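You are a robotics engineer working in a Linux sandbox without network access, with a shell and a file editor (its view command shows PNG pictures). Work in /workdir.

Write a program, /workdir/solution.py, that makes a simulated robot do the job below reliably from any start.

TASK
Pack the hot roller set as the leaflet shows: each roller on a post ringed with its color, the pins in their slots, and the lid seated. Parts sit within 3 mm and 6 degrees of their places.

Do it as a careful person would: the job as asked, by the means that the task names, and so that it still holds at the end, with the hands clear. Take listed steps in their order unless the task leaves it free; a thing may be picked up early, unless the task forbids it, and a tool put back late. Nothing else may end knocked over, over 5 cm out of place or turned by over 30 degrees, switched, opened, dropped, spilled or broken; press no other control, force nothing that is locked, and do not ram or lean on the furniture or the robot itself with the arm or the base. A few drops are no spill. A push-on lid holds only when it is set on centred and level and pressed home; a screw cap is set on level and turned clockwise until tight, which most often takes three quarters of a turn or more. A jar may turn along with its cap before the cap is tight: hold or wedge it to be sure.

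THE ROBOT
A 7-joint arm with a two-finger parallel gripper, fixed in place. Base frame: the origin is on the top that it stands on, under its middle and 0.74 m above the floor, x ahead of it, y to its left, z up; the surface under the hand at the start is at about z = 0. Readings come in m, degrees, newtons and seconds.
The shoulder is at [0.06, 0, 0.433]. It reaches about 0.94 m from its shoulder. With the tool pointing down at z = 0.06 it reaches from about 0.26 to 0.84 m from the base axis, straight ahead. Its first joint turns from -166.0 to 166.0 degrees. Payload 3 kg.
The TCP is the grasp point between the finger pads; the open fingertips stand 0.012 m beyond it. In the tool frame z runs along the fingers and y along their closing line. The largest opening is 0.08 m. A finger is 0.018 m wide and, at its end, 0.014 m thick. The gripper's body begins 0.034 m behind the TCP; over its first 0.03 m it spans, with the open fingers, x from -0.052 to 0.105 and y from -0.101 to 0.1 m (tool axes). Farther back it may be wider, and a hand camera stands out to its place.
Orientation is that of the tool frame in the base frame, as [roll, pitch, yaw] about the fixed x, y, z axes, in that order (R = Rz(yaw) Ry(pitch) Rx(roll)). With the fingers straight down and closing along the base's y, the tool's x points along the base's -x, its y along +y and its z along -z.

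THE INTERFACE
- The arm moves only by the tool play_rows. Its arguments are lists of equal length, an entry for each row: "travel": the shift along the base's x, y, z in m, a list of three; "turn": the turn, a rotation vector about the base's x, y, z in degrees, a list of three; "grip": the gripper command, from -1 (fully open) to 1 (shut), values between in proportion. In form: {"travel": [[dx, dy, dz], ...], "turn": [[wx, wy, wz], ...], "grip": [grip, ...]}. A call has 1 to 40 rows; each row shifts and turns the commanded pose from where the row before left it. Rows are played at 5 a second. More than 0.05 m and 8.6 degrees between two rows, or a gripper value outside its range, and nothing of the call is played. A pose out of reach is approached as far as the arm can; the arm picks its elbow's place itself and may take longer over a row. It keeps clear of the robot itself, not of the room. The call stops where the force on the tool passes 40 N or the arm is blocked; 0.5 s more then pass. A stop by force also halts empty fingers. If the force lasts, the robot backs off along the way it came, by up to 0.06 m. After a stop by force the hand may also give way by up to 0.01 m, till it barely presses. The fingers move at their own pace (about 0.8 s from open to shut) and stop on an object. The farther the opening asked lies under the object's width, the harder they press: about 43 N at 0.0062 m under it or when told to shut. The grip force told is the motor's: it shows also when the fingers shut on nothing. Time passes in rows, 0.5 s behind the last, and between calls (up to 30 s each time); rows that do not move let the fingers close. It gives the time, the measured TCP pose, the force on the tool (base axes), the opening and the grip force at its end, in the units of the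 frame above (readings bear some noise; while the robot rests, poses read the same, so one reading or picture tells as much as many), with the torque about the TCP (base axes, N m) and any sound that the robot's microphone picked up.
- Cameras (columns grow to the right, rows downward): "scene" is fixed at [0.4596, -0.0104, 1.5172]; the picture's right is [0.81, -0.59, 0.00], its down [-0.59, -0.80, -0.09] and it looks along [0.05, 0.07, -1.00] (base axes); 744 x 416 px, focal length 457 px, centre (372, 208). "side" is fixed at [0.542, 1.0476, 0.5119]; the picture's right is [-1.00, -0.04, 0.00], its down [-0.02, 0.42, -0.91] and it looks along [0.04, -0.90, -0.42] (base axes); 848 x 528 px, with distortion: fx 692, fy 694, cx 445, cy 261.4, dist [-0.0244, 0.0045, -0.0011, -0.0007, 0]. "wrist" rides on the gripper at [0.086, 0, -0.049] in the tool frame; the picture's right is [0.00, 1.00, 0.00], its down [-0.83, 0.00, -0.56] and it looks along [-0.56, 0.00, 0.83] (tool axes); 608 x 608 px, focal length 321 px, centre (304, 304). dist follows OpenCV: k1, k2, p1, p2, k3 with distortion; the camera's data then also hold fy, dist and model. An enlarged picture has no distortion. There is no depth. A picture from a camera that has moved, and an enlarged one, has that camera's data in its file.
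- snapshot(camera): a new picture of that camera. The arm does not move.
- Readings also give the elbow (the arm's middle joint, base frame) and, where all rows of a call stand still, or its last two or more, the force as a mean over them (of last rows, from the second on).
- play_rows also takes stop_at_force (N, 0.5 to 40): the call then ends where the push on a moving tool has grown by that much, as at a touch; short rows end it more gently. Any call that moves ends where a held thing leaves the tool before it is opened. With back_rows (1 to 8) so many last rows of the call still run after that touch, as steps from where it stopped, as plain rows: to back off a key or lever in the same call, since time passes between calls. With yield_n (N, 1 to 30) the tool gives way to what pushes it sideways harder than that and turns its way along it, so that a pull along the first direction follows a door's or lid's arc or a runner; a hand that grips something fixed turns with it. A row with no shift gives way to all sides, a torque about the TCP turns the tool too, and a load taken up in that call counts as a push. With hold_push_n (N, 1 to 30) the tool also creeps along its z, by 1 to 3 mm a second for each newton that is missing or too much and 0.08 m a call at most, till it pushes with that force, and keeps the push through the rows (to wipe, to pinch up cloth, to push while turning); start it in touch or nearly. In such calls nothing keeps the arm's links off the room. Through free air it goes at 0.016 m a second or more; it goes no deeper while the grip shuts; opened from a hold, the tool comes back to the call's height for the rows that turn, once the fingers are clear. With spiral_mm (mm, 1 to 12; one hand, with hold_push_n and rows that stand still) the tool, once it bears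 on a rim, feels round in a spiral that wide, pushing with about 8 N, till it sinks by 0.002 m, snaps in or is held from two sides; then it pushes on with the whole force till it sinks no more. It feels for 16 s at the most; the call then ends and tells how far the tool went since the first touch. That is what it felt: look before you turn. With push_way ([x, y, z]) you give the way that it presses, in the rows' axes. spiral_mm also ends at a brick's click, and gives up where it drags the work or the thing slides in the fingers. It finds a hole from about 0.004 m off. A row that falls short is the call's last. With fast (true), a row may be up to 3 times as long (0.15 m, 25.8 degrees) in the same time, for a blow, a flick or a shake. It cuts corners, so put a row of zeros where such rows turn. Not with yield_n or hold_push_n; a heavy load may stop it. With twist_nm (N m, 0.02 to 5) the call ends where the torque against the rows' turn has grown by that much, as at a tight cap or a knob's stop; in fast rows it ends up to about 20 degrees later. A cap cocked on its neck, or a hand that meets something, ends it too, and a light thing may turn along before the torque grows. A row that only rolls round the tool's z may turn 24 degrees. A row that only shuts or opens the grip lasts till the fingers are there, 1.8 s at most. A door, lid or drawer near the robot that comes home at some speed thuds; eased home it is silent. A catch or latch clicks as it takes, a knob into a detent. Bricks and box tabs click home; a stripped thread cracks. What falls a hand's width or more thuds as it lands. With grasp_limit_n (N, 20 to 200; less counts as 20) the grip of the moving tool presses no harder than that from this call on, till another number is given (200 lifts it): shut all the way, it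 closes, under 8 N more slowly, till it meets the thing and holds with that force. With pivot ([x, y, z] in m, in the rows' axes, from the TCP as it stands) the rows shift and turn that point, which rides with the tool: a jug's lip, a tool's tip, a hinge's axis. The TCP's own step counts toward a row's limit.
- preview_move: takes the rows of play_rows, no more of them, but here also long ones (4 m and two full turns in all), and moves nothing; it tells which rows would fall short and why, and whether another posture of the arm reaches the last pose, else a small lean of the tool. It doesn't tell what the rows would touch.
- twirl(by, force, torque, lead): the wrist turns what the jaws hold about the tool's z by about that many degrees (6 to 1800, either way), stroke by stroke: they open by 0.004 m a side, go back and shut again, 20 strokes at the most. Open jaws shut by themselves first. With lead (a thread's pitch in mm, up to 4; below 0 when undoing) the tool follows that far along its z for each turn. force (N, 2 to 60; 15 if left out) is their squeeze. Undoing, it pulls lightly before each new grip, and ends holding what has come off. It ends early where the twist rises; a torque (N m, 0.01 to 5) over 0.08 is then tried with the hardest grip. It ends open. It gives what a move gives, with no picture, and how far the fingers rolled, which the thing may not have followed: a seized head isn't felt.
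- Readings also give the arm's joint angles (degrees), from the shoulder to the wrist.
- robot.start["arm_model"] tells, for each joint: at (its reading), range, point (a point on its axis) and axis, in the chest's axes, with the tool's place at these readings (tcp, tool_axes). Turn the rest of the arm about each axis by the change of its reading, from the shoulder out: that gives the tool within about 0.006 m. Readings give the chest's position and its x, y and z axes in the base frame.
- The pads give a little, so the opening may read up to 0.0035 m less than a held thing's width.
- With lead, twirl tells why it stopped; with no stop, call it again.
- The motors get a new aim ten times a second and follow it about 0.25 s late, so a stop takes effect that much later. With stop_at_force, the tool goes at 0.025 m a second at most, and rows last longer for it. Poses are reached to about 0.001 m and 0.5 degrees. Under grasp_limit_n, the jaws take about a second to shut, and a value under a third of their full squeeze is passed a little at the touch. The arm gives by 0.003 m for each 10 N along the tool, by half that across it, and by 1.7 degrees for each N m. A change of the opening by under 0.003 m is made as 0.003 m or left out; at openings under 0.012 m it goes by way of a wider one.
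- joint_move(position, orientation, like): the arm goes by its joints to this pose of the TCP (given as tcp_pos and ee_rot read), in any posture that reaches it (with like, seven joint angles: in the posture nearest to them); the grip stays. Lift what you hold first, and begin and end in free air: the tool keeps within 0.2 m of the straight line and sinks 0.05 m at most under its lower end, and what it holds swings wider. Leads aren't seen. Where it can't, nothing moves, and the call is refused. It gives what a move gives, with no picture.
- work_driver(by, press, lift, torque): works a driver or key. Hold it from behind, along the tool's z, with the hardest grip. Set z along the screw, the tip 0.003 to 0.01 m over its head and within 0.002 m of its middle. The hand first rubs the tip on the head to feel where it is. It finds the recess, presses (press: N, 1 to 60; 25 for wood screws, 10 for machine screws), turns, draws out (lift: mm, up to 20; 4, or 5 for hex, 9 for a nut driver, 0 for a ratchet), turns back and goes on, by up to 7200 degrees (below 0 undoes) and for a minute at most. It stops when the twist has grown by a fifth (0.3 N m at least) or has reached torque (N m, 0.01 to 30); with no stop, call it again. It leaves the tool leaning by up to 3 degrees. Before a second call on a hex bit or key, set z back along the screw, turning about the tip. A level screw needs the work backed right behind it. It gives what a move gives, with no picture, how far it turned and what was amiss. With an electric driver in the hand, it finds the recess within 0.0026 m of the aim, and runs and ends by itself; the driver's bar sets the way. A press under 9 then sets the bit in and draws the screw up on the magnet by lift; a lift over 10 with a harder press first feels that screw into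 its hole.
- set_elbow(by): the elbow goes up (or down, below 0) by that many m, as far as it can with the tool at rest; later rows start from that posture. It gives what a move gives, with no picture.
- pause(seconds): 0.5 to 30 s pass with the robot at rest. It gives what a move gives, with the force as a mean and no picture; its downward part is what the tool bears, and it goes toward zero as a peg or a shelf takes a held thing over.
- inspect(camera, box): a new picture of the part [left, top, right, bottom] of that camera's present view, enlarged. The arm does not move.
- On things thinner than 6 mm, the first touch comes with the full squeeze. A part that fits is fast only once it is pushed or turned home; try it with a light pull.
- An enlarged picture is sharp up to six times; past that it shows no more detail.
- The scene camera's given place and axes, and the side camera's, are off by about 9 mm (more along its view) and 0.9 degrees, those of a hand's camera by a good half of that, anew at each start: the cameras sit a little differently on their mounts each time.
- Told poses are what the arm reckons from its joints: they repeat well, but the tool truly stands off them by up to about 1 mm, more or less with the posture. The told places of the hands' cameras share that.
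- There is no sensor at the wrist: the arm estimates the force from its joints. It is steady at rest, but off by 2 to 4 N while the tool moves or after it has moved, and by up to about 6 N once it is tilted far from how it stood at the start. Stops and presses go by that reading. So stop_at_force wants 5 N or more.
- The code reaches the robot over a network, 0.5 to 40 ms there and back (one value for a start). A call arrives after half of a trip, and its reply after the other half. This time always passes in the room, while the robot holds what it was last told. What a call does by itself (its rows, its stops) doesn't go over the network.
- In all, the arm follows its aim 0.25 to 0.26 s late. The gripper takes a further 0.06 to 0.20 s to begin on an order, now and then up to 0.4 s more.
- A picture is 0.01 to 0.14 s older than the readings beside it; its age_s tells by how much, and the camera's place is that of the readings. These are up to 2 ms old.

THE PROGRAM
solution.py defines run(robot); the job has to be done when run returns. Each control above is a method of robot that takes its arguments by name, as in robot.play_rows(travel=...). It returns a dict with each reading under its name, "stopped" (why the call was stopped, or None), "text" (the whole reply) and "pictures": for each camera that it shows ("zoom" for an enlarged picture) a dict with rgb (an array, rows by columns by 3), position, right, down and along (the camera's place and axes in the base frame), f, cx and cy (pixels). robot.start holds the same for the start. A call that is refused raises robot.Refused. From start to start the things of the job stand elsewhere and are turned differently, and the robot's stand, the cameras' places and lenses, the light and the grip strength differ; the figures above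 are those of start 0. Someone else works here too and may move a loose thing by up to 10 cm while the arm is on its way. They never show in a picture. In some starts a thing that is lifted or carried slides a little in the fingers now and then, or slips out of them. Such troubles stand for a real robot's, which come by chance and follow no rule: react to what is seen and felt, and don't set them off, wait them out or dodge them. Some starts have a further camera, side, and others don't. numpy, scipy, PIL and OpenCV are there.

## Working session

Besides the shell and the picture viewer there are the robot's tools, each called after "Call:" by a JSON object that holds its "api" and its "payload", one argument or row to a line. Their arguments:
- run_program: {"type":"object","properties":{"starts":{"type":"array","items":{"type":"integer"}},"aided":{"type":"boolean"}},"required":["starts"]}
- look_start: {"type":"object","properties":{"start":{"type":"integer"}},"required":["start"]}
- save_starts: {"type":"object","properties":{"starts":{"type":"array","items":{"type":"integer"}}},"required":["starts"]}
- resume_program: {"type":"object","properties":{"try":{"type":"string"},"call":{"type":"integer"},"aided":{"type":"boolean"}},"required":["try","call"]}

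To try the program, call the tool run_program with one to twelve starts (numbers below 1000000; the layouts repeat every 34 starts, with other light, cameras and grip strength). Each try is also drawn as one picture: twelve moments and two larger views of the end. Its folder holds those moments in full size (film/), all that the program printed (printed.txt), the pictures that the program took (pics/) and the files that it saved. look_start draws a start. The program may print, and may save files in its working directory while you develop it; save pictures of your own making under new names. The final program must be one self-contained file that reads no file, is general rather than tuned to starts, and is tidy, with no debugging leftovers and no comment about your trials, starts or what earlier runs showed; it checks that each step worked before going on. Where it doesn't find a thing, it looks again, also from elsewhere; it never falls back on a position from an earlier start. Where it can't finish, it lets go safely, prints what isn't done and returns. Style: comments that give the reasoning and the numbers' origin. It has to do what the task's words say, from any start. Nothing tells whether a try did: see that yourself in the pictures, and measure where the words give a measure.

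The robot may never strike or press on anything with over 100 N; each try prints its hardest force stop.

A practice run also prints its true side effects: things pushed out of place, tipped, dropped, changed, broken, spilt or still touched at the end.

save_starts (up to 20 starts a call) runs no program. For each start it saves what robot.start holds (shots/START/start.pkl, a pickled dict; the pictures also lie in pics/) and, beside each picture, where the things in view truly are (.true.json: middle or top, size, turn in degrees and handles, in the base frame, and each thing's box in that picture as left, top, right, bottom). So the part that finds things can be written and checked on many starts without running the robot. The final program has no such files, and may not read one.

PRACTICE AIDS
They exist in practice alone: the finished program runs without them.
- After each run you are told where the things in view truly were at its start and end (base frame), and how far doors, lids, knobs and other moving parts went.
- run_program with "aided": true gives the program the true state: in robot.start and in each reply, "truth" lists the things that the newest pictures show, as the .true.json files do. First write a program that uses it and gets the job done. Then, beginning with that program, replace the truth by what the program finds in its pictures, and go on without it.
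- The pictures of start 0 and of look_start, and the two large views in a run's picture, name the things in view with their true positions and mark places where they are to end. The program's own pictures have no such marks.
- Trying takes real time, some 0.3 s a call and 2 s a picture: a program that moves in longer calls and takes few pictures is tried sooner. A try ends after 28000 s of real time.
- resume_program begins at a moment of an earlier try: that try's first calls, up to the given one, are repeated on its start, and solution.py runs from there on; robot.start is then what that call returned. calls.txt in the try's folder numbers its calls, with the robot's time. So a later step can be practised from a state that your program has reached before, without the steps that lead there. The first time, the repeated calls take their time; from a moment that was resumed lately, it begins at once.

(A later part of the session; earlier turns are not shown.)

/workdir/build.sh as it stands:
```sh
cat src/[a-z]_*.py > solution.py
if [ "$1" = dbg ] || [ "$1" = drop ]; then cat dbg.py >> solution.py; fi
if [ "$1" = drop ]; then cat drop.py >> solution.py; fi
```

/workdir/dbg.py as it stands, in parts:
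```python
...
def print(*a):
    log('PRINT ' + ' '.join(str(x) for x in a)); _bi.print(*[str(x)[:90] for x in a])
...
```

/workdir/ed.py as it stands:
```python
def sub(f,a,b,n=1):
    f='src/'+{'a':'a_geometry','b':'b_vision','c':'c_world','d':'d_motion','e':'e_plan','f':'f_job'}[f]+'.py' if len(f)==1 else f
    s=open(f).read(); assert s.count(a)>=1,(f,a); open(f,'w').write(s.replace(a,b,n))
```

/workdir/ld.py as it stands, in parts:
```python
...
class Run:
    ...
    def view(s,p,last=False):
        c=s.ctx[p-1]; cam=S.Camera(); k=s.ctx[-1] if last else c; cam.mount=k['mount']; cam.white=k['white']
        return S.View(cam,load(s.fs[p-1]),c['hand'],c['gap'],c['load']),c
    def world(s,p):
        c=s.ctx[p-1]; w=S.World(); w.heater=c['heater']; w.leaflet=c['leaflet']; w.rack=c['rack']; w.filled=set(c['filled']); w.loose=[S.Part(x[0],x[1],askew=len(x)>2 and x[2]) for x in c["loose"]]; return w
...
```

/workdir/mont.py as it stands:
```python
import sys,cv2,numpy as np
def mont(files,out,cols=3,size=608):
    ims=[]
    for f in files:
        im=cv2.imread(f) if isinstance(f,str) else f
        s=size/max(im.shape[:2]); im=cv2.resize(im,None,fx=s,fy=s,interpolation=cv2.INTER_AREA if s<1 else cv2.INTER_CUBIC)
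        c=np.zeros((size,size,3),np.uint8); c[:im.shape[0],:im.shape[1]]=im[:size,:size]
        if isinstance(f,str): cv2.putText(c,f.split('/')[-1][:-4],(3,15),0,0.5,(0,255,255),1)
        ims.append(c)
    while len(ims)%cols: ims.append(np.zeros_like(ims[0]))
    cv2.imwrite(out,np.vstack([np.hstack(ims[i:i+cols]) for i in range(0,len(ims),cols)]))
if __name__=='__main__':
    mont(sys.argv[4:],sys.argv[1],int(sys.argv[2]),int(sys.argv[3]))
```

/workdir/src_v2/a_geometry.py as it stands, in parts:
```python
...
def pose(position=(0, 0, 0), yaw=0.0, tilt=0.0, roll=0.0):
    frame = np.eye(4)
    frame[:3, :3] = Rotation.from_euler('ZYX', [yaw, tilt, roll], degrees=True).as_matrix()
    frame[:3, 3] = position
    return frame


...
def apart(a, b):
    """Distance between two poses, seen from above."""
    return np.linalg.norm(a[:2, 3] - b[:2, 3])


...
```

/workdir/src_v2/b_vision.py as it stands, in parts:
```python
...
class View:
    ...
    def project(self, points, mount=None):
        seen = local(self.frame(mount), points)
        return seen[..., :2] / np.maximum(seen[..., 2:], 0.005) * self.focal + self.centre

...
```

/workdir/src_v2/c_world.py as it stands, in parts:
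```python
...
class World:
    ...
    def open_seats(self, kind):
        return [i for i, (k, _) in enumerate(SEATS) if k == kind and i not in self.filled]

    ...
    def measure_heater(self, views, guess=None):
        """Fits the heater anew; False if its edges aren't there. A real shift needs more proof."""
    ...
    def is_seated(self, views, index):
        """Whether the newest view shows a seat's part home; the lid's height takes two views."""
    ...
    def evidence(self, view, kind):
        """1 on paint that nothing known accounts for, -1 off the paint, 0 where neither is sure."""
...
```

Call:
{"api": "run_program", "payload": {
  "starts": [140,141,144,145,146,154,161,163],
  "aided": true
}}

```text
start 140: the program ran to its end; ended at 523 s after 411 calls; force stops 0; side effects: none; picture: runs/026_start140/film.png
truly, at the start (base frame, m): roller heater middle [0.461, 0.064, 0.046], turned -132.0 degrees; jumbo roller middle [0.037, -0.18, 0.031], turned -43.0 degrees; jumbo roller middle [0.192, -0.188, 0.031], turned -65.0 degrees; jumbo roller middle [0.11, -0.267, 0.031], turned 111.0 degrees; jumbo roller middle [0.282, -0.271, 0.031], turned 177.0 degrees; large roller middle [0.575, -0.088, 0.031], turned -20.0 degrees; large roller middle [0.347, 0.222, 0.031], turned 165.0 degrees; large roller middle [0.263, -0.089, 0.031], turned -148.0 degrees; small roller middle [0.342, -0.315, 0.031], turned 57.0 degrees; small roller middle [0.621, -0.039, 0.031], turned -24.0 degrees; roller pin middle [0.59, 0.231, 0.035], turned -120.0 degrees; roller pin middle [0.616, 0.216, 0.035], turned -120.0 degrees; roller pin middle [0.643, 0.201, 0.035], turned -120.0 degrees; roller pin middle [0.666, 0.188, 0.035],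 turned -120.0 degrees; roller pin middle [0.692, 0.173, 0.035], turned -120.0 degrees; roller lid middle [0.786, 0.345, 0.051], turned -81.0 degrees
truly, at the end (base frame, m): roller heater middle [0.46, 0.064, 0.046], turned -132.0 degrees; jumbo roller middle [0.558, 0.126, 0.077], turned 65.0 degrees; jumbo roller middle [0.447, 0.002, 0.077], turned -17.0 degrees; jumbo roller middle [0.484, 0.043, 0.077], turned -172.0 degrees; jumbo roller middle [0.521, 0.085, 0.077], turned -119.0 degrees; large roller middle [0.448, 0.103, 0.077], turned 74.0 degrees; large roller middle [0.511, 0.173, 0.077], turned -177.0 degrees; large roller middle [0.478, 0.137, 0.077], turned -84.0 degrees; small roller middle [0.418, 0.07, 0.077], turned 121.0 degrees; small roller middle [0.39, 0.039, 0.077], turned -22.0 degrees; roller pin middle [0.422, -0.053, 0.08], turned -132.0 degrees; roller pin middle [0.35, 0.011, 0.08], turned -132.0 degrees; roller pin middle [0.385, -0.02, 0.08], turned -132.0 degrees; roller pin middle [0.404, -0.037, 0.08], turned -132.0 degrees; roller pin middle [0.367, -0.003, 0.08], turned -132.0 degrees; roller lid middle [0.46, 0.065, 0.09], turned -132.0 degrees
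Setback: the large roller slipped out of the fingers.
Setback: the lid slipped out of the fingers.
Done: all rollers and pins are packed and the lid is seated.

start 141: the program ran to its end; ended at 682 s after 524 calls; force stops 0; side effects: none; picture: runs/026_start141/film.png
truly, at the start (base frame, m): roller heater middle [0.451, -0.24, 0.046], turned 178.0 degrees; jumbo roller middle [-0.008, -0.31, 0.031], turned -31.0 degrees; jumbo roller middle [0.106, -0.385, 0.031], turned 7.0 degrees; jumbo roller middle [0.27, -0.386, 0.031], turned 153.0 degrees; jumbo roller middle [0.225, -0.288, 0.031], turned 132.0 degrees; large roller middle [0.373, -0.046, 0.031], turned 144.0 degrees; large roller middle [0.289, -0.102, 0.031], turned -144.0 degrees; large roller middle [0.466, -0.071, 0.031], turned 101.0 degrees; small roller middle [0.086, -0.268, 0.031], turned 8.0 degrees; small roller middle [0.167, -0.211, 0.031], turned -176.0 degrees; roller pin middle [0.673, -0.176, 0.035], turned -158.0 degrees; roller pin middle [0.684, -0.204, 0.035], turned -158.0 degrees; roller pin middle [0.695, -0.232, 0.035], turned -158.0 degrees; roller pin middle [0.705, -0.256, 0.035], turned -158.0 degrees; roller pin middle [0.717, -0.284, 0.035], turned -158.0 degrees; roller lid middle [0.889, -0.155, 0.051], turned 75.0 degrees
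truly, at the end (base frame, m): roller heater middle [0.451, -0.24, 0.046], turned 178.0 degrees; jumbo roller middle [0.396, -0.27, 0.077], turned 28.0 degrees; jumbo roller middle [0.56, -0.275, 0.077], turned 65.0 degrees; jumbo roller middle [0.505, -0.273, 0.077], turned 179.0 degrees; jumbo roller middle [0.45, -0.271, 0.077], turned 160.0 degrees; large roller middle [0.472, -0.205, 0.077], turned 121.0 degrees; large roller middle [0.519, -0.206, 0.077], turned -130.0 degrees; large roller middle [0.566, -0.209, 0.077], turned 116.0 degrees; small roller middle [0.387, -0.202, 0.077], turned 50.0 degrees; small roller middle [0.429, -0.203, 0.077], turned -152.0 degrees; roller pin middle [0.34, -0.187, 0.08], turned 178.0 degrees; roller pin middle [0.338, -0.211, 0.08], turned 178.0 degrees; roller pin middle [0.336, -0.283, 0.08], turned 178.0 degrees; roller pin middle [0.337, -0.259, 0.08], turned 178.0 degrees; roller pin middle [0.338, -0.237, 0.08], turned 178.0 degrees; roller lid middle [0.452, -0.239, 0.09], turned -2.0 degrees
Setback: the fingers did not get hold of the large roller.
Setback: the large roller slipped out of the fingers.
Setback: the small roller slipped out of the fingers.
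Done: all rollers and pins are packed and the lid is seated.

start 144: the program ran to its end; ended at 706 s after 563 calls; force stops 0; side effects: none; picture: runs/026_start144/film.png
truly, at the start (base frame, m): roller heater middle [0.412, 0.001, 0.046], turned -144.0 degrees; jumbo roller middle [0.36, -0.262, 0.031], turned -97.0 degrees; jumbo roller middle [0.317, -0.349, 0.031], turned -79.0 degrees; jumbo roller middle [0.205, -0.414, 0.031], turned 27.0 degrees; jumbo roller middle [0.257, 0.094, 0.031], turned 64.0 degrees; large roller middle [0.199, -0.133, 0.031], turned 9.0 degrees; large roller middle [0.126, -0.36, 0.031], turned -35.0 degrees; large roller middle [0.457, -0.162, 0.031], turned -61.0 degrees; small roller middle [0.259, -0.22, 0.031], turned -65.0 degrees; small roller middle [0.156, -0.213, 0.031], turned 27.0 degrees; roller pin middle [0.509, 0.214, 0.035], turned -128.0 degrees; roller pin middle [0.533, 0.195, 0.035], turned -128.0 degrees; roller pin middle [0.556, 0.177, 0.035], turned -128.0 degrees; roller pin middle [0.578, 0.16, 0.035], turned -128.0 degrees; roller pin middle [0.601, 0.142, 0.035], turned -128.0 degrees; roller lid middle [0.781, 0.277, 0.051], turned 133.0 degrees
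truly, at the end (base frame, m): roller heater middle [0.412, 0.001, 0.046], turned -144.0 degrees; jumbo roller middle [0.387, -0.058, 0.077], turned -76.0 degrees; jumbo roller middle [0.431, -0.025, 0.077], turned -26.0 degrees; jumbo roller middle [0.519, 0.039, 0.077], turned 94.0 degrees; jumbo roller middle [0.475, 0.007, 0.077], turned 40.0 degrees; large roller middle [0.484, 0.097, 0.077], turned 74.0 degrees; large roller middle [0.446, 0.068, 0.077], turned 91.0 degrees; large roller middle [0.408, 0.041, 0.077], turned 3.0 degrees; small roller middle [0.259, -0.22, 0.031], turned -65.0 degrees; small roller middle [0.156, -0.213, 0.031], turned 27.0 degrees; roller pin middle [0.509, 0.214, 0.035], turned -128.0 degrees; roller pin middle [0.533, 0.195, 0.035], turned -128.0 degrees; roller pin middle [0.556, 0.177, 0.035], turned -128.0 degrees; roller pin middle [0.578, 0.16, 0.035], turned -128.0 degrees; roller pin middle [0.601, 0.142, 0.035], turned -128.0 degrees; roller lid middle [0.781, 0.277, 0.051], turned 133.0 degrees
Setback: the large roller slipped out of the fingers.
Setback: a large roller is not to be seen.
Setback: a large roller is not to be seen.
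Not done; still to be packed: 1 x large roller, 2 x small roller, 5 x pin, 1 x lid.

start 145: the program ran to its end; ended at 606 s after 446 calls; force stops 0; side effects: none; picture: runs/026_start145/film.png
truly, at the start (base frame, m): roller heater middle [0.379, 0.023, 0.046], turned -51.0 degrees; jumbo roller middle [0.774, -0.263, 0.031], turned -73.0 degrees; jumbo roller middle [0.726, -0.049, 0.031], turned -106.0 degrees; jumbo roller middle [0.733, -0.162, 0.031], turned 174.0 degrees; jumbo roller middle [0.505, -0.171, 0.031], turned 131.0 degrees; large roller middle [0.573, -0.133, 0.031], turned 170.0 degrees; large roller middle [0.543, -0.385, 0.031], turned 78.0 degrees; large roller middle [0.527, 0.115, 0.031], turned -138.0 degrees; small roller middle [0.574, 0.038, 0.031], turned -6.0 degrees; small roller middle [0.458, 0.152, 0.031], turned -11.0 degrees; roller pin middle [0.223, 0.219, 0.035], turned -30.0 degrees; roller pin middle [0.238, 0.245, 0.035], turned -30.0 degrees; roller pin middle [0.253, 0.271, 0.035], turned -30.0 degrees; roller pin middle [0.266, 0.294, 0.035], turned -30.0 degrees; roller pin middle [0.281, 0.32, 0.035], turned -30.0 degrees; roller lid middle [0.078, 0.424, 0.051], turned 141.0 degrees
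truly, at the end (base frame, m): roller heater middle [0.379, 0.023, 0.046], turned -51.0 degrees; jumbo roller middle [0.404, 0.043, 0.077], turned -35.0 degrees; jumbo roller middle [0.369, 0.086, 0.077], turned -127.0 degrees; jumbo roller middle [0.439, 0.0, 0.077], turned 169.0 degrees; jumbo roller middle [0.334, 0.128, 0.077], turned -143.0 degrees; large roller middle [0.339, 0.016, 0.077], turned 149.0 degrees; large roller middle [0.31, 0.052, 0.077], turned 87.0 degrees; large roller middle [0.28, 0.089, 0.077], turned -174.0 degrees; small roller middle [0.367, -0.018, 0.077], turned -58.0 degrees; small roller middle [0.393, -0.05, 0.077], turned 153.0 degrees; roller pin middle [0.412, -0.096, 0.08], turned 129.0 degrees; roller pin middle [0.45, -0.065, 0.08], turned 130.0 degrees; roller pin middle [0.433, -0.078, 0.08], turned 129.0 degrees; roller pin middle [0.47, -0.048, 0.08], turned 129.0 degrees; roller pin middle [0.486, -0.035, 0.08], turned 129.0 degrees; roller lid middle [0.38, 0.023, 0.09], turned 129.0 degrees
Setback: the lid slipped out of the fingers.
Done: all rollers and pins are packed and the lid is seated.

start 146: the program ran to its end; ended at 591 s after 441 calls; force stops 0; side effects: none; picture: runs/026_start146/film.png
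truly, at the start (base frame, m): roller heater middle [0.217, 0.52, 0.046], turned 179.0 degrees; jumbo roller middle [0.198, 0.195, 0.031], turned 4.0 degrees; jumbo roller middle [0.313, 0.148, 0.031], turned 95.0 degrees; jumbo roller middle [0.301, 0.278, 0.031], turned -109.0 degrees; jumbo roller middle [0.225, -0.031, 0.031], turned 67.0 degrees; large roller middle [0.056, 0.356, 0.031], turned 13.0 degrees; large roller middle [0.292, 0.207, 0.031], turned 62.0 degrees; large roller middle [0.355, 0.07, 0.031], turned 101.0 degrees; small roller middle [0.385, 0.35, 0.031], turned 87.0 degrees; small roller middle [0.427, -0.025, 0.031], turned -154.0 degrees; roller pin middle [0.11, 0.668, 0.035], turned -82.0 degrees; roller pin middle [0.14, 0.672, 0.035], turned -82.0 degrees; roller pin middle [0.17, 0.676, 0.035], turned -82.0 degrees; roller pin middle [0.196, 0.68, 0.035], turned -82.0 degrees; roller pin middle [0.226, 0.684, 0.035], turned -82.0 degrees; roller lid middle [0.222, 0.836, 0.051], turned -3.0 degrees
truly, at the end (base frame, m): roller heater middle [0.217, 0.52, 0.046], turned 179.0 degrees; jumbo roller middle [0.326, 0.487, 0.077], turned 79.0 degrees; jumbo roller middle [0.162, 0.49, 0.077], turned 170.0 degrees; jumbo roller middle [0.271, 0.487, 0.077], turned -139.0 degrees; jumbo roller middle [0.217, 0.489, 0.077], turned 7.0 degrees; large roller middle [0.331, 0.554, 0.077], turned 150.0 degrees; large roller middle [0.284, 0.554, 0.077], turned 62.0 degrees; large roller middle [0.237, 0.555, 0.077], turned 102.0 degrees; small roller middle [0.153, 0.556, 0.077], turned 176.0 degrees; small roller middle [0.194, 0.555, 0.077], turned -18.0 degrees; roller pin middle [0.105, 0.571, 0.08], turned -1.0 degrees; roller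 pin middle [0.104, 0.473, 0.08], turned -1.0 degrees; roller pin middle [0.103, 0.499, 0.08], turned -1.0 degrees; roller pin middle [0.104, 0.523, 0.08], turned -1.0 degrees; roller pin middle [0.104, 0.547, 0.08], turned -1.0 degrees; roller lid middle [0.218, 0.521, 0.09], turned -1.0 degrees
Setback: the large roller slipped out of the fingers.
solution.py:1990: UserWarning: Gimbal lock detected. Setting third angle to zero since it is not possible to uniquely determine all angles.
  r = f(*a, **k); after(r, *a, **k); return r
Done: all rollers and pins are packed and the lid is seated.

start 154: the program ran to its end; ended at 576 s after 427 calls; force stops 0; side effects: none; picture: runs/026_start154/film.png
truly, at the start (base frame, m): roller heater middle [0.467, 0.121, 0.046], turned 139.0 degrees; jumbo roller middle [0.273, -0.036, 0.031], turned 96.0 degrees; jumbo roller middle [0.479, -0.105, 0.031], turned 111.0 degrees; jumbo roller middle [0.213, -0.388, 0.031], turned 58.0 degrees; jumbo roller middle [0.305, -0.247, 0.031], turned -123.0 degrees; large roller middle [0.374, -0.141, 0.031], turned 57.0 degrees; large roller middle [0.036, -0.248, 0.031], turned -144.0 degrees; large roller middle [0.356, 0.0, 0.031], turned -159.0 degrees; small roller middle [0.097, -0.289, 0.031], turned -31.0 degrees; small roller middle [0.432, -0.179, 0.031], turned -117.0 degrees; roller pin middle [0.478, 0.312, 0.035], turned -138.0 degrees; roller pin middle [0.498, 0.29, 0.035], turned -138.0 degrees; roller pin middle [0.518, 0.268, 0.035], turned -138.0 degrees; roller pin middle [0.536, 0.248, 0.035], turned -138.0 degrees; roller pin middle [0.557, 0.226, 0.035], turned -138.0 degrees; roller lid middle [0.788, 0.22, 0.051], turned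 -37.0 degrees
truly, at the end (base frame, m): roller heater middle [0.467, 0.121, 0.046], turned 139.0 degrees; jumbo roller middle [0.53, 0.025, 0.077], turned 99.0 degrees; jumbo roller middle [0.404, 0.133, 0.077], turned 115.0 degrees; jumbo roller middle [0.488, 0.06, 0.077], turned 108.0 degrees; jumbo roller middle [0.447, 0.097, 0.077], turned -93.0 degrees; large roller middle [0.541, 0.103, 0.077], turned 46.0 degrees; large roller middle [0.576, 0.072, 0.077], turned -52.0 degrees; large roller middle [0.505, 0.134, 0.077], turned 175.0 degrees; small roller middle [0.472, 0.163, 0.077], turned 18.0 degrees; small roller middle [0.441, 0.19, 0.077], turned -8.0 degrees; roller pin middle [0.351, 0.16, 0.08], turned -41.0 degrees; roller pin middle [0.366, 0.176, 0.08], turned 138.0 degrees; roller pin middle [0.398, 0.214, 0.08], turned 139.0 degrees; roller pin middle [0.413, 0.233, 0.08], turned -41.0 degrees; roller pin middle [0.381, 0.194, 0.08], turned -41.0 degrees; roller lid middle [0.467, 0.121, 0.09], turned -41.0 degrees
Setback: the jumbo roller slipped out of the fingers.
Setback: there is no free way for the arm.
Done: all rollers and pins are packed and the lid is seated.

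start 161: the program ran to its end; ended at 667 s after 506 calls; force stops 0; side effects: none; picture: runs/026_start161/film.png
truly, at the start (base frame, m): roller heater middle [0.569, 0.012, 0.046], turned -135.0 degrees; jumbo roller middle [0.358, 0.021, 0.031], turned -112.0 degrees; jumbo roller middle [0.368, 0.209, 0.031], turned 16.0 degrees; jumbo roller middle [0.294, -0.036, 0.031], turned 31.0 degrees; jumbo roller middle [0.206, -0.168, 0.031], turned -28.0 degrees; large roller middle [0.409, -0.213, 0.031], turned -5.0 degrees; large roller middle [0.35, -0.165, 0.031], turned -37.0 degrees; large roller middle [0.409, 0.08, 0.031], turned 41.0 degrees; small roller middle [0.538, 0.267, 0.031], turned -160.0 degrees; small roller middle [0.287, -0.112, 0.031], turned -59.0 degrees; roller pin middle [0.688, 0.239, 0.035], turned -121.0 degrees; roller pin middle [0.714, 0.223, 0.035], turned -121.0 degrees; roller pin middle [0.74, 0.208, 0.035], turned -121.0 degrees; roller pin middle [0.763, 0.194, 0.035], turned -121.0 degrees; roller pin middle [0.788, 0.179, 0.035], turned -121.0 degrees; roller lid middle [0.781, 0.473, 0.051], turned 139.0 degrees
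truly, at the end (base frame, m): roller heater middle [0.569, 0.012, 0.046], turned -135.0 degrees; jumbo roller middle [0.63, 0.028, 0.077], turned -113.0 degrees; jumbo roller middle [0.592, -0.011, 0.077], turned -30.0 degrees; jumbo roller middle [0.553, -0.05, 0.077], turned 30.0 degrees; jumbo roller middle [0.669, 0.066, 0.077], turned 179.0 degrees; large roller middle [0.592, 0.084, 0.077], turned -115.0 degrees; large roller middle [0.559, 0.051, 0.077], turned 33.0 degrees; large roller middle [0.626, 0.117, 0.077], turned 13.0 degrees; small roller middle [0.498, -0.009, 0.077], turned 169.0 degrees; small roller middle [0.528, 0.02, 0.077], turned 126.0 degrees; roller pin middle [0.456, -0.035, 0.08], turned -135.0 degrees; roller pin middle [0.473, -0.052, 0.08], turned -135.0 degrees; roller pin middle [0.523, -0.103, 0.08], turned -135.0 degrees; roller pin middle [0.506, -0.086, 0.08], turned -135.0 degrees; roller pin middle [0.488, -0.067, 0.08], turned -135.0 degrees; roller lid middle [0.57, 0.012, 0.09], turned 45.0 degrees
Setback: the jumbo roller slipped out of the fingers.
Setback: the large roller slipped out of the fingers.
Setback: the small roller slipped out of the fingers.
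Done: all rollers and pins are packed and the lid is seated.

start 163: the program ran to its end; ended at 885 s after 732 calls; force stops 0; side effects: none; picture: runs/026_start163/film.png
truly, at the start (base frame, m): roller heater middle [0.295, 0.427, 0.046], turned -172.0 degrees; jumbo roller middle [0.21, 0.129, 0.031], turned -139.0 degrees; jumbo roller middle [0.359, 0.254, 0.031], turned 84.0 degrees; jumbo roller middle [0.514, -0.047, 0.031], turned -62.0 degrees; jumbo roller middle [0.357, 0.181, 0.031], turned 90.0 degrees; large roller middle [0.352, -0.033, 0.031], turned -59.0 degrees; large roller middle [0.456, 0.16, 0.031], turned -89.0 degrees; large roller middle [0.418, 0.029, 0.031], turned 23.0 degrees; small roller middle [0.095, 0.31, 0.031], turned -166.0 degrees; small roller middle [0.446, 0.252, 0.031], turned 86.0 degrees; roller pin middle [0.289, 0.581, 0.035], turned -78.0 degrees; roller pin middle [0.318, 0.587, 0.035], turned -78.0 degrees; roller pin middle [0.348, 0.593, 0.035], turned -78.0 degrees; roller pin middle [0.374, 0.598, 0.035], turned -78.0 degrees; roller pin middle [0.403, 0.604, 0.035], turned -78.0 degrees; roller lid middle [0.386, 0.784, 0.051], turned 149.0 degrees
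truly, at the end (base frame, m): roller heater middle [0.295, 0.427, 0.046], turned -172.0 degrees; jumbo roller middle [0.409, 0.412, 0.077], turned -86.0 degrees; jumbo roller middle [0.354, 0.404, 0.077], turned 77.0 degrees; jumbo roller middle [0.3, 0.395, 0.077], turned -23.0 degrees; jumbo roller middle [0.245, 0.388, 0.077], turned 99.0 degrees; large roller middle [0.31, 0.464, 0.077], turned -6.0 degrees; large roller middle [0.356, 0.472, 0.077], turned -95.0 degrees; large roller middle [0.403, 0.479, 0.077], turned 31.0 degrees; small roller middle [0.245, 0.421, 0.059], turned 99.0 degrees; small roller middle [0.226, 0.453, 0.077], turned -173.0 degrees; roller pin middle [0.289, 0.581, 0.035], turned -78.0 degrees; roller pin middle [0.318, 0.587, 0.035], turned -78.0 degrees; roller pin middle [0.348, 0.593, 0.035], turned -78.0 degrees; roller pin middle [0.374, 0.598, 0.035], turned -78.0 degrees; roller pin middle [0.403, 0.604, 0.035], turned -78.0 degrees; roller lid middle [0.386, 0.784, 0.051], turned 149.0 degrees
Setback: the small roller slipped out of the fingers.
Setback: no grip leaves room for the small roller.
Setback: a small roller is not to be seen.
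Setback: a small roller is not to be seen.
Setback: no grip leaves room for the small roller.
Setback: a small roller is not to be seen.
Setback: no grip leaves room for the small roller.
Setback: no grip leaves room for the small roller.
Setback: a small roller is not to be seen.
Setback: no grip leaves room for the small roller.
Setback: a small roller is not to be seen.
Setback: no grip leaves room for the small roller.
Not done; still to be packed: 1 x small roller, 5 x pin, 1 x lid.
```

```bash
cd /workdir; grep -A22 DROP runs/026_start144/log.txt | cut -c1-200; echo; grep -A14 DROP runs/026_start163/log.txt | cut -c1-200; echo; grep -h "DROP\|locate\|adopt\|plan.*\*\|PRINT" runs/026_start1{40,41,45,46,54,61}/log.txt | cut -c1-170
```

```text
[175 p30 t242] DROP large phase 3 row 10/12 at [0.409 0.041 0.17 ]
[177 p30 t247] PRINT Setback: the large roller slipped out of the fingers.
[177 p30 t247] seek large missing 1 near [0.409 0.04  0.17 ]
[191 p34 t260] plan large m4.7 z0.058 [ 0. 10.] w0.033 s0.0080 pick r0.34 [105.  10.] place r0.35 [15. 10.] drop 0.000 seat 6
[195 p35 t265] approach False ERR(-15.9 45.1 -46.0 tilt 0)
[195 p35 t265] seek large missing 1 near [0.392 0.086 0.031]
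[210 p40 t281] heater True share 0.87 moved 0.2 ERR(0.6 -0.7 0.0 yaw0.2 tilt 0)
[210 p40 t281] locate large near [0.395 0.038 0.04 ] share 0.22 -> None
[225 p45 t301] heater True share 0.87 moved 0.2 ERR(0.6 -0.5 0.0 yaw0.2 tilt 0)
[225 p45 t301] locate large near [0.398 0.039 0.04 ] share 0.26 -> None
[249 p52 t328] plan large m6.0 z0.058 [ 0. 10.] w0.033 s0.0080 pick r0.35 [119.  10.] place r0.35 [15. 10.] drop 0.000 seat 6
[253 p53 t334] approach False ERR(-48.5 28.7 -46.0 tilt 0)
[253 p53 t334] seek large missing 1 near [0.397 0.097 0.031]
[268 p58 t349] heater True share 0.87 moved 0.1 ERR(0.6 -0.5 0.0 yaw0.2 tilt 0)
[268 p58 t349] locate large near [0.393 0.031 0.04 ] share 0.24 -> None
[283 p63 t370] heater True share 0.81 moved 0.3 ERR(0.5 -0.3 0.0 yaw0.2 tilt 0)
[283 p63 t370] locate large near [0.396 0.034 0.04 ] share 0.23 -> None
[314 p73 t403] heater True share 0.88 moved 0.3 ERR(0.8 -0.5 0.0 yaw0.2 tilt 0)
[314 p73 t403] locate large near [0.413 0.085 0.04 ] share 0.78 -> None
[320 p75 t414] PRINT Setback: a large roller is not to be seen.
[320 p75 t414] seek large missing 1 near None
[342 p82 t435] heater True share 0.83 moved 0.3 ERR(0.6 -0.7 0.0 yaw0.2 tilt 0)
[342 p82 t435] locate large near [0.423 0.08  0.04 ] share 0.69 -> None

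[202 p33 t287] DROP small phase 3 row 26/32 at [0.219 0.444 0.186]
[204 p33 t292] PRINT Setback: the small roller slipped out of the fingers.
[204 p33 t292] seek small missing 1 near [0.219 0.444 0.185]
[220 p38 t309] heater True share 0.88 moved 0.6 ERR(0.6 0.7 0.0 yaw0.5 tilt 0)
[220 p38 t309] locate small near [0.246 0.437 0.04 ] share 0.31 -> None
[235 p43 t326] heater True share 0.91 moved 0.0 ERR(0.6 0.7 0.0 yaw0.5 tilt 0)
[235 p43 t326] locate small near [0.24  0.431 0.04 ] share 0.37 -> [0.235 0.42  0.039] axis [-0.4   0.4   0.82] ERR(-8.2 -12.7 -19.7 tilt 90)
[235 p43 t326] adopt [0.235 0.42  0.039]* [-0.4   0.4   0.82] filled 7
[237 p43 t326] plan small m15.4 z0.050 [0. 0.] w0.026 s0.0080 pick r0.46 [12.  0.] place r0.48 [74.  0.] drop 0.000 seat 8
[241 p44 t338] approach True ERR(0.6 0.4 0.0 tilt 0)
[245 p44 t344] grip gap 0.0244
   true in hand [-0.8 -0.1 -0.7] tilt 1 gap 0.0244
[250 p45 t351] heater True share 0.87 moved 0.3 ERR(0.9 0.7 0.0 yaw0.4 tilt 0)
[252 p45 t356] move short 1.6 guarded 10 F [-2.1, -0.5, 2.0] STOP
[256 p46 t359] heater True share 0.96 moved 0.2 ERR(0.8 0.9 0.0 yaw0.4 tilt 0)

[183 p34 t253] DROP large phase 1 row 0/1 at [ 0.574 -0.087  0.08 ]
[185 p34 t258] PRINT Setback: the large roller slipped out of the fingers.
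[382 p64 t489] DROP lid phase 2 row 0/1 at [0.786 0.343 0.161]
[384 p64 t493] PRINT Setback: the lid slipped out of the fingers.
[411 p69 t523] PRINT Done: all rollers and pins are packed and the lid is seated.
[150 p27 t207] PRINT Setback: the fingers did not get hold of the large roller.
[187 p32 t251] DROP large phase 3 row 4/10 at [ 0.546 -0.181  0.185]
[189 p32 t255] PRINT Setback: the large roller slipped out of the fingers.
[204 p37 t272] locate large near [ 0.42  -0.131  0.04 ] share 0.90 -> [ 0.406 -0.122  0.016] axis [-1.   -0.05  0.01] ERR(0.8 0.7 -0.2 tilt 90)
[204 p37 t272] adopt [ 0.406 -0.122  0.017]* [-1.   -0.05  0.  ] filled 6
[206 p37 t272] plan large* m6.7 z0.031 [-165.    0.] w0.062 s0.0120 pick r0.37 [112.  45.] place r0.40 [69. 45.] drop 0.000 seat None
[239 p44 t322] locate large near [ 0.454 -0.047  0.04 ] share 0.94 -> [ 0.458 -0.042  0.016] axis [-0.9   0.43  0.  ] ERR(0.6 -0.0 -0.3 tilt 90)
[239 p44 t322] adopt [ 0.458 -0.042  0.017]* [-0.9   0.43  0.  ] filled 6
[241 p44 t322] plan large* m2.9 z0.050 [90. 65.] w0.033 s0.0120 pick r0.38 [-21. -25.] place r0.55 [35. 65.] drop 0.000 seat 4
[298 p51 t402] DROP small phase 3 row 6/15 at [ 0.27  -0.255  0.185]
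[300 p51 t407] PRINT Setback: the small roller slipped out of the fingers.
[315 p56 t423] locate small near [ 0.262 -0.33   0.04 ] share 0.95 -> [ 0.267 -0.348  0.013] axis [ 0.74 -0.67  0.02] ERR(0.2 0.1 -0.3 tilt 90)
[315 p56 t423] adopt [ 0.267 -0.348  0.013]* [ 0.75 -0.67  0.  ] filled 8
[317 p56 t423] plan small* m7.9 z0.031 [-165.    0.] w0.062 s0.0120 pick r0.40 [-73.  15.] place r0.40 [70.  0.] drop 0.000 seat None
[351 p63 t473] locate small near [ 0.056 -0.396  0.04 ] share 0.96 -> [ 0.062 -0.4    0.013] axis [0.33 0.94 0.01] ERR(0.8 0.3 -0.3 tilt 90)
[351 p63 t473] adopt [ 0.062 -0.4    0.013]* [0.33 0.94 0.  ] filled 8
[353 p63 t473] plan small* m5.5 z0.031 [-90. -45.] w0.026 s0.0120 pick r0.40 [160.  45.] place r0.38 [ 31. -45.] drop 0.000 seat 8
[524 p89 t682] PRINT Done: all rollers and pins are packed and the lid is seated.
[403 p63 t549] DROP lid phase 3 row 27/31 at [0.38  0.022 0.218]
[405 p63 t554] PRINT Setback: the lid slipped out of the fingers.
[421 p68 t569] locate lid near [0.393 0.017 0.04 ] share 0.98 -> [0.375 0.04  0.151] axis [-0.04  0.09  0.99] ERR(0.7 -1.2 -0.8 yaw-0.0 tilt 6)
[421 p68 t569] adopt [0.375 0.04  0.151]* [-0.04  0.09  0.99] filled 14
[423 p68 t569] plan lid* m13.8 z0.098 [0. 0.] w0.016 s0.0080 pick r0.32 [-46.  -5.] place r0.32 [125.   0.] drop 0.000 seat 14
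[446 p72 t606] PRINT Done: all rollers and pins are packed and the lid is seated.
[185 p31 t258] DROP large phase 3 row 1/17 at [0.073 0.367 0.185]
[187 p31 t262] PRINT Setback: the large roller slipped out of the fingers.
[202 p36 t278] locate large near [0.071 0.391 0.04 ] share 0.94 -> [0.071 0.401 0.017] axis [0.07 1.   0.02] ERR(0.2 -0.3 1.4 tilt 90)
[202 p36 t278] adopt [0.071 0.401 0.017]* [0.07 1.   0.  ] filled 6
[204 p36 t278] plan large* m6.4 z0.031 [-90. -90.] w0.033 s0.0120 pick r0.40 [-3.  0.] place r0.44 [160.   0.] drop 0.000 seat None
[236 p43 t323] locate large near [0.497 0.088 0.04 ] share 0.90 -> [0.49  0.09  0.017] axis [-0.99  0.13  0.01] ERR(0.6 0.5 0.7 tilt 90)
[236 p43 t323] adopt [0.49  0.09  0.017]* [-0.99  0.13  0.  ] filled 6
[238 p43 t323] plan large* m3.6 z0.031 [-90. -45.] w0.033 s0.0120 pick r0.44 [160.  45.] place r0.63 [146. -45.] drop 0.000 seat 4
[441 p75 t591] PRINT Done: all rollers and pins are packed and the lid is seated.
[94 p18 t131] DROP jumbo phase 1 row 0/1 at [ 0.305 -0.248  0.08 ]
[96 p18 t136] PRINT Setback: the jumbo roller slipped out of the fingers.
[111 p23 t154] locate jumbo near [ 0.34  -0.261  0.04 ] share 0.85 -> [ 0.35  -0.265  0.02 ] axis [ 0.95 -0.32  0.02] ERR(-0.1 -1.0 -0.5 tilt 90)
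[111 p23 t154] adopt [ 0.35  -0.265  0.02 ]* [ 0.95 -0.32  0.  ] filled 2
[115 p23 t154] plan jumbo* m-8.4 z0.031 [-90. -60.] w0.040 s0.0120 pick r0.39 [33. 29.] place r0.36 [ 29. -60.] drop 0.021 seat 3
[126 p24 t175] PRINT Setback: there is no free way for the arm.
[427 p69 t576] PRINT Done: all rollers and pins are packed and the lid is seated.
[86 p19 t114] PRINT Setback: the jumbo roller slipped out of the fingers.
[186 p33 t247] DROP large phase 3 row 0/18 at [ 0.422 -0.213  0.185]
[188 p33 t252] PRINT Setback: the large roller slipped out of the fingers.
[203 p38 t269] locate large near [ 0.463 -0.213  0.04 ] share 0.91 -> [ 0.475 -0.213  0.017] axis [ 1.   -0.02  0.01] ERR(0.3 0.4 0.6 tilt 90)
[203 p38 t269] adopt [ 0.475 -0.213  0.017]* [ 1.   -0.02  0.  ] filled 5
[205 p38 t269] plan large* m6.5 z0.031 [ 90. -65.] w0.033 s0.0120 pick r0.47 [ 26. -25.] place r0.44 [160. -25.] drop 0.000 seat None
[237 p45 t314] locate large near [ 0.383 -0.306  0.04 ] share 0.93 -> [ 0.38  -0.299  0.017] axis [-0.48  0.88  0.02] ERR(0.4 0.2 0.7 tilt 90)
[237 p45 t314] adopt [ 0.38  -0.299  0.017]* [-0.48  0.88  0.  ] filled 5
[242 p45 t314] plan large* m-4.6 z0.058 [90. 65.] w0.033 s0.0120 pick r0.41 [-20. -25.] place r0.54 [81. 65.] drop 0.021 seat 5
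[295 p52 t403] DROP small phase 3 row 7/12 at [ 0.498 -0.009  0.184]
[297 p52 t408] PRINT Setback: the small roller slipped out of the fingers.
[315 p58 t426] locate small near [ 0.403 -0.099  0.04 ] share 0.92 -> [ 0.393 -0.1    0.013] axis [-0.71 -0.7   0.01] ERR(0.7 -0.3 0.3 tilt 90)
[315 p58 t426] adopt [ 0.393 -0.1    0.013]* [-0.71 -0.7   0.  ] filled 7
[324 p58 t426] plan small* m0.6 z0.050 [-90. -45.] w0.026 s0.0120 pick r0.34 [-116.   45.] place r0.47 [ 13. -45.] drop 0.000 seat 7
[506 p86 t667] PRINT Done: all rollers and pins are packed and the lid is seated.
```

```bash
cd /workdir && for f in $(grep -l "held thing left" runs/0*/log.txt); do echo "== $f"; grep -B2 -A5 "held thing left" $f | grep -v "^--\|true in" | cut -c1-150 | grep "left\|seek\|locate\|grip gap" | head -5; done; python3 - <<'E'
from ld import *
r=Run('026_start163')
ims=[r.view(p)[0].raw[:,:,::-1] for p in (35,36,37,38)]
cv2.imwrite('pics/a163.png',np.vstack([np.hstack(ims[:2]),np.hstack(ims[2:])]))
E
```

```text
== runs/008_start1/log.txt
[162 p28 t215] grip gap 0.0318 force 25.1
   [163] play_rows stopped=stopped in row 3: the held thing left the tool; the commanded pose is  []
[173 p29 t230] grip gap 0.0314 force 25.0
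== runs/010_start39/log.txt
[124 p24 t155] grip gap 0.0317 force 31.7
   [127] play_rows stopped=stopped in row 6: the held thing left the tool; the commanded pose is  []
PRINT Trying again: the arm did not arrive (stopped in row 6: the held thing left the tool; the commanded pose is now the measured one).
[138 p25 t175] grip gap 0.0317 force 31.7
== runs/011_start45/log.txt
[88 p18 t117] grip gap 0.0390
   [92] play_rows stopped=stopped in row 6: the held thing left the tool; the commanded pose is  []
[94 p18 t126] seek jumbo missing 1 near [ 0.18  -0.553  0.186]
[109 p23 t142] locate jumbo near [ 0.187 -0.75   0.04 ] share 0.94 -> [ 0.191 -0.774  0.02 ] axis [-0.09  1.   -0.  ] ERR(-1.1 0.2 -0.2 tilt 90)
== runs/012_start41/log.txt
[332 p57 t420] grip gap 0.0159
   [334] play_rows stopped=stopped in row 2: the held thing left the tool; the commanded pose is  []
[336 p57 t427] seek lid missing 1 near [0.723 0.258 0.158]
== runs/012_start70/log.txt
[255 p36 t296] grip gap 0.0248
   [259] play_rows stopped=stopped in row 4: the held thing left the tool; the commanded pose is  []
[261 p36 t304] seek small missing 1 near [ 0.482 -0.226  0.185]
[276 p41 t321] locate small near [ 0.485 -0.234  0.04 ] share 0.98 -> [ 0.495 -0.239  0.013] axis [ 0.98 -0.17  0.02] ERR(0.5 0.1 0.2 tilt 90)
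== runs/022_start130/log.txt
[135 p25 t189] grip gap 0.0316
   [137] play_rows stopped=stopped in row 2: the held thing left the tool; the commanded pose is  []
[139 p25 t197] seek large missing 1 near [0.183 0.083 0.118]
[154 p30 t218] locate large near [0.225 0.024 0.04 ] share 0.88 -> [0.229 0.017 0.016] axis [ 0.55 -0.84 -0.01] ERR(0.8 0.7 0.4 tilt 90)
== runs/022_start132/log.txt
[364 p59 t482] grip gap 0.0158
   [368] play_rows stopped=stopped in row 4: the held thing left the tool; the commanded pose is  []
[370 p59 t490] seek lid missing 1 near [0.742 0.27  0.234]
[383 p61 t500] grip gap 0.0158
== runs/026_start161/log.txt
[80 p19 t104] grip gap 0.0390
   [84] play_rows stopped=stopped in row 10: the held thing left the tool; the commanded pose is []
[86 p19 t114] seek jumbo missing 1 near [ 0.38  -0.166  0.184]
[99 p21 t130] grip gap 0.0390
```

View /workdir/pics/a163.png

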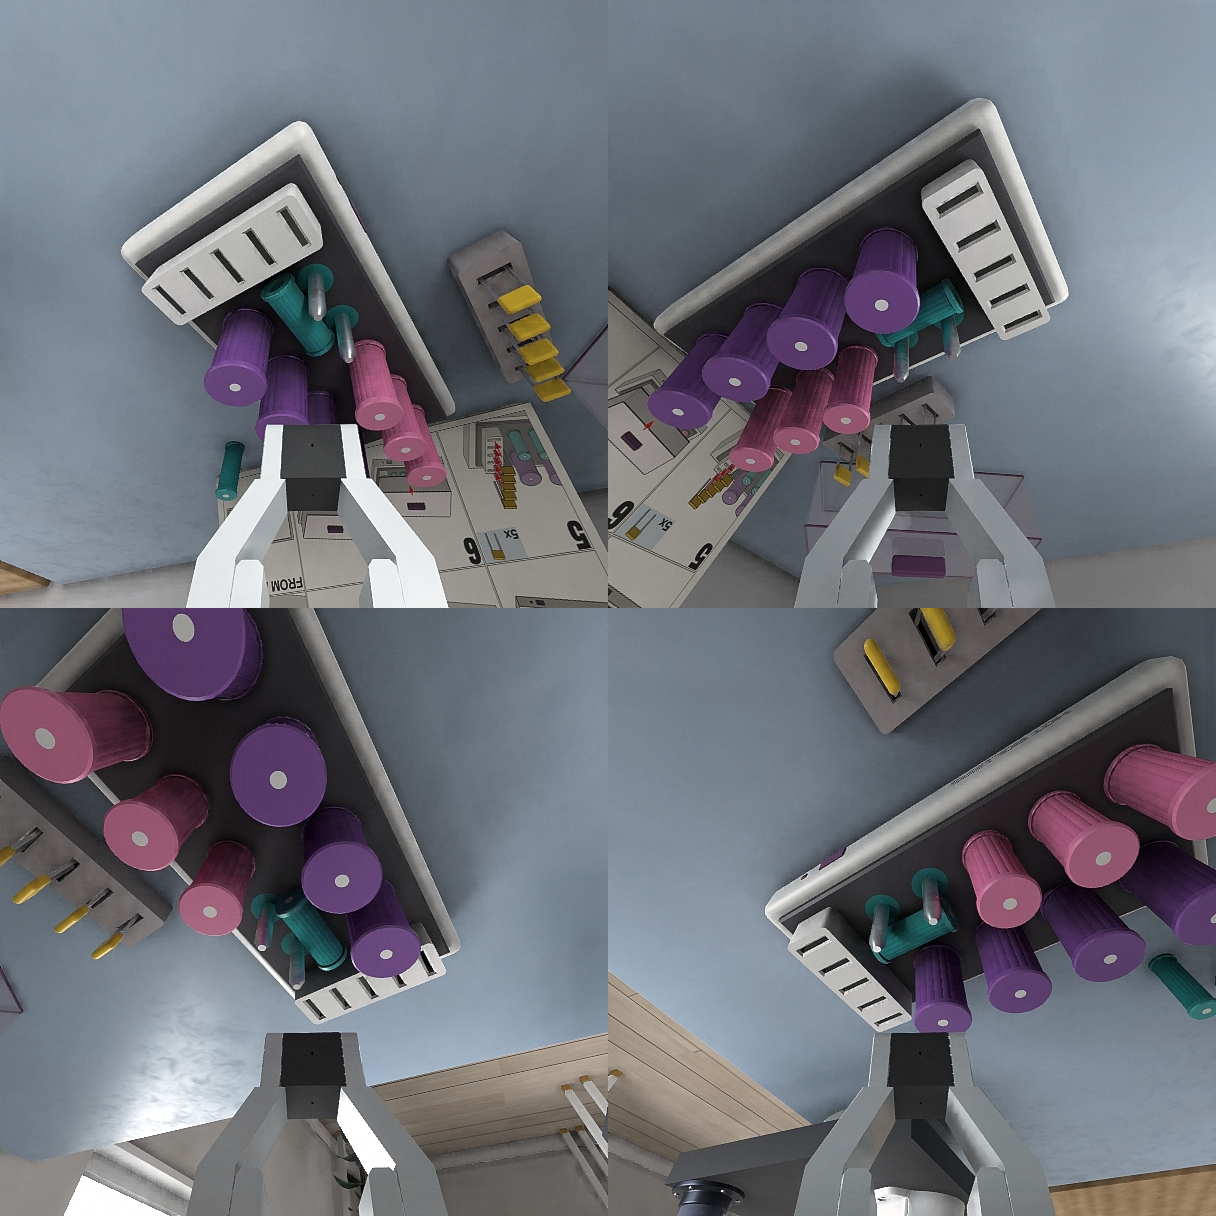

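```bash
cd /workdir && python3 - <<'E'
from ed import sub
sub('f','''        if apart(pose(point), world.heater) < 0.25:          # the part may have struck it
            world.measure_heater(views)
''','''        if apart(pose(point), world.heater) < 0.25:          # the part may have struck it
            world.measure_heater(views)
            # Or it is home. From one side, a bare post's tip can pass for a roller's dot.
            for seat in world.open_seats(kind):
                if sum(world.is_seated(views[:count], seat) for count in (1, 2, 3, 4)) > 2:
                    return world.filled.add(seat)
''')
E
sh build.sh; cat > t21.py <<'E'
from ld import *
import sys
for run,ps,kind in (('026_start144',(37,38,39,40),'large'),('026_start144',(42,43,44,45),'large'),('026_start163',(35,36,37,38),'small'),('026_start163',(40,41,42,43),'small')):
    r=Run(run); vs=[r.view(p)[0] for p in ps]; w=r.world(ps[-1])
    print(run,[(s,[bool(w.is_seated(vs[:n],s)) for n in (1,2,3,4)]) for s in w.open_seats(kind)])
ev=[w.evidence(v,kind) for v in vs]
t=[x for x in r.ctx[ps[-1]-1]['truth'] if 'small' in x['name']]; print(t)
ims=[]
for v,e in zip(vs,ev):
    im=v.raw[:,:,::-1].astype(np.float32)*.6; im[e>0]+=(0,100,0); im[e==0]+=(60,0,60)
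    c=v.project(np.array([.245,.421,.059])).astype(int); im=np.pad(im,((100,100),(100,100),(0,0)))[c[1]:c[1]+200,c[0]:c[0]+200]
    ims.append(cv2.resize(np.clip(im,0,255).astype(np.uint8),None,fx=2,fy=2))
cv2.imwrite('pics/b163.png',np.vstack([np.hstack(ims[:2]),np.hstack(ims[2:])]))
E
python3 t21.py
```

```text
026_start144 [(6, [True, True, True, True])]
026_start144 [(6, [True, True, True, True])]
026_start163 [(7, [False, False, False, False]), (8, [False, False, False, False])]
026_start163 [(7, [False, False, False, False]), (8, [False, False, False, False])]
[{'name': 'small roller', 'centre': [0.243, 0.433, 0.059], 'size': [0.026, 0.026, 0.062], 'yaw': 95.0, 'tilt': 90, 'foot_top_z': [0.044, 0.074]}, {'name': 'small roller', 'centre': [0.446, 0.252, 0.031], 'size': [0.026, 0.026, 0.062], 'yaw': 86.0, 'tilt': 0, 'foot_top_z': [0.0, 0.062]}]
```

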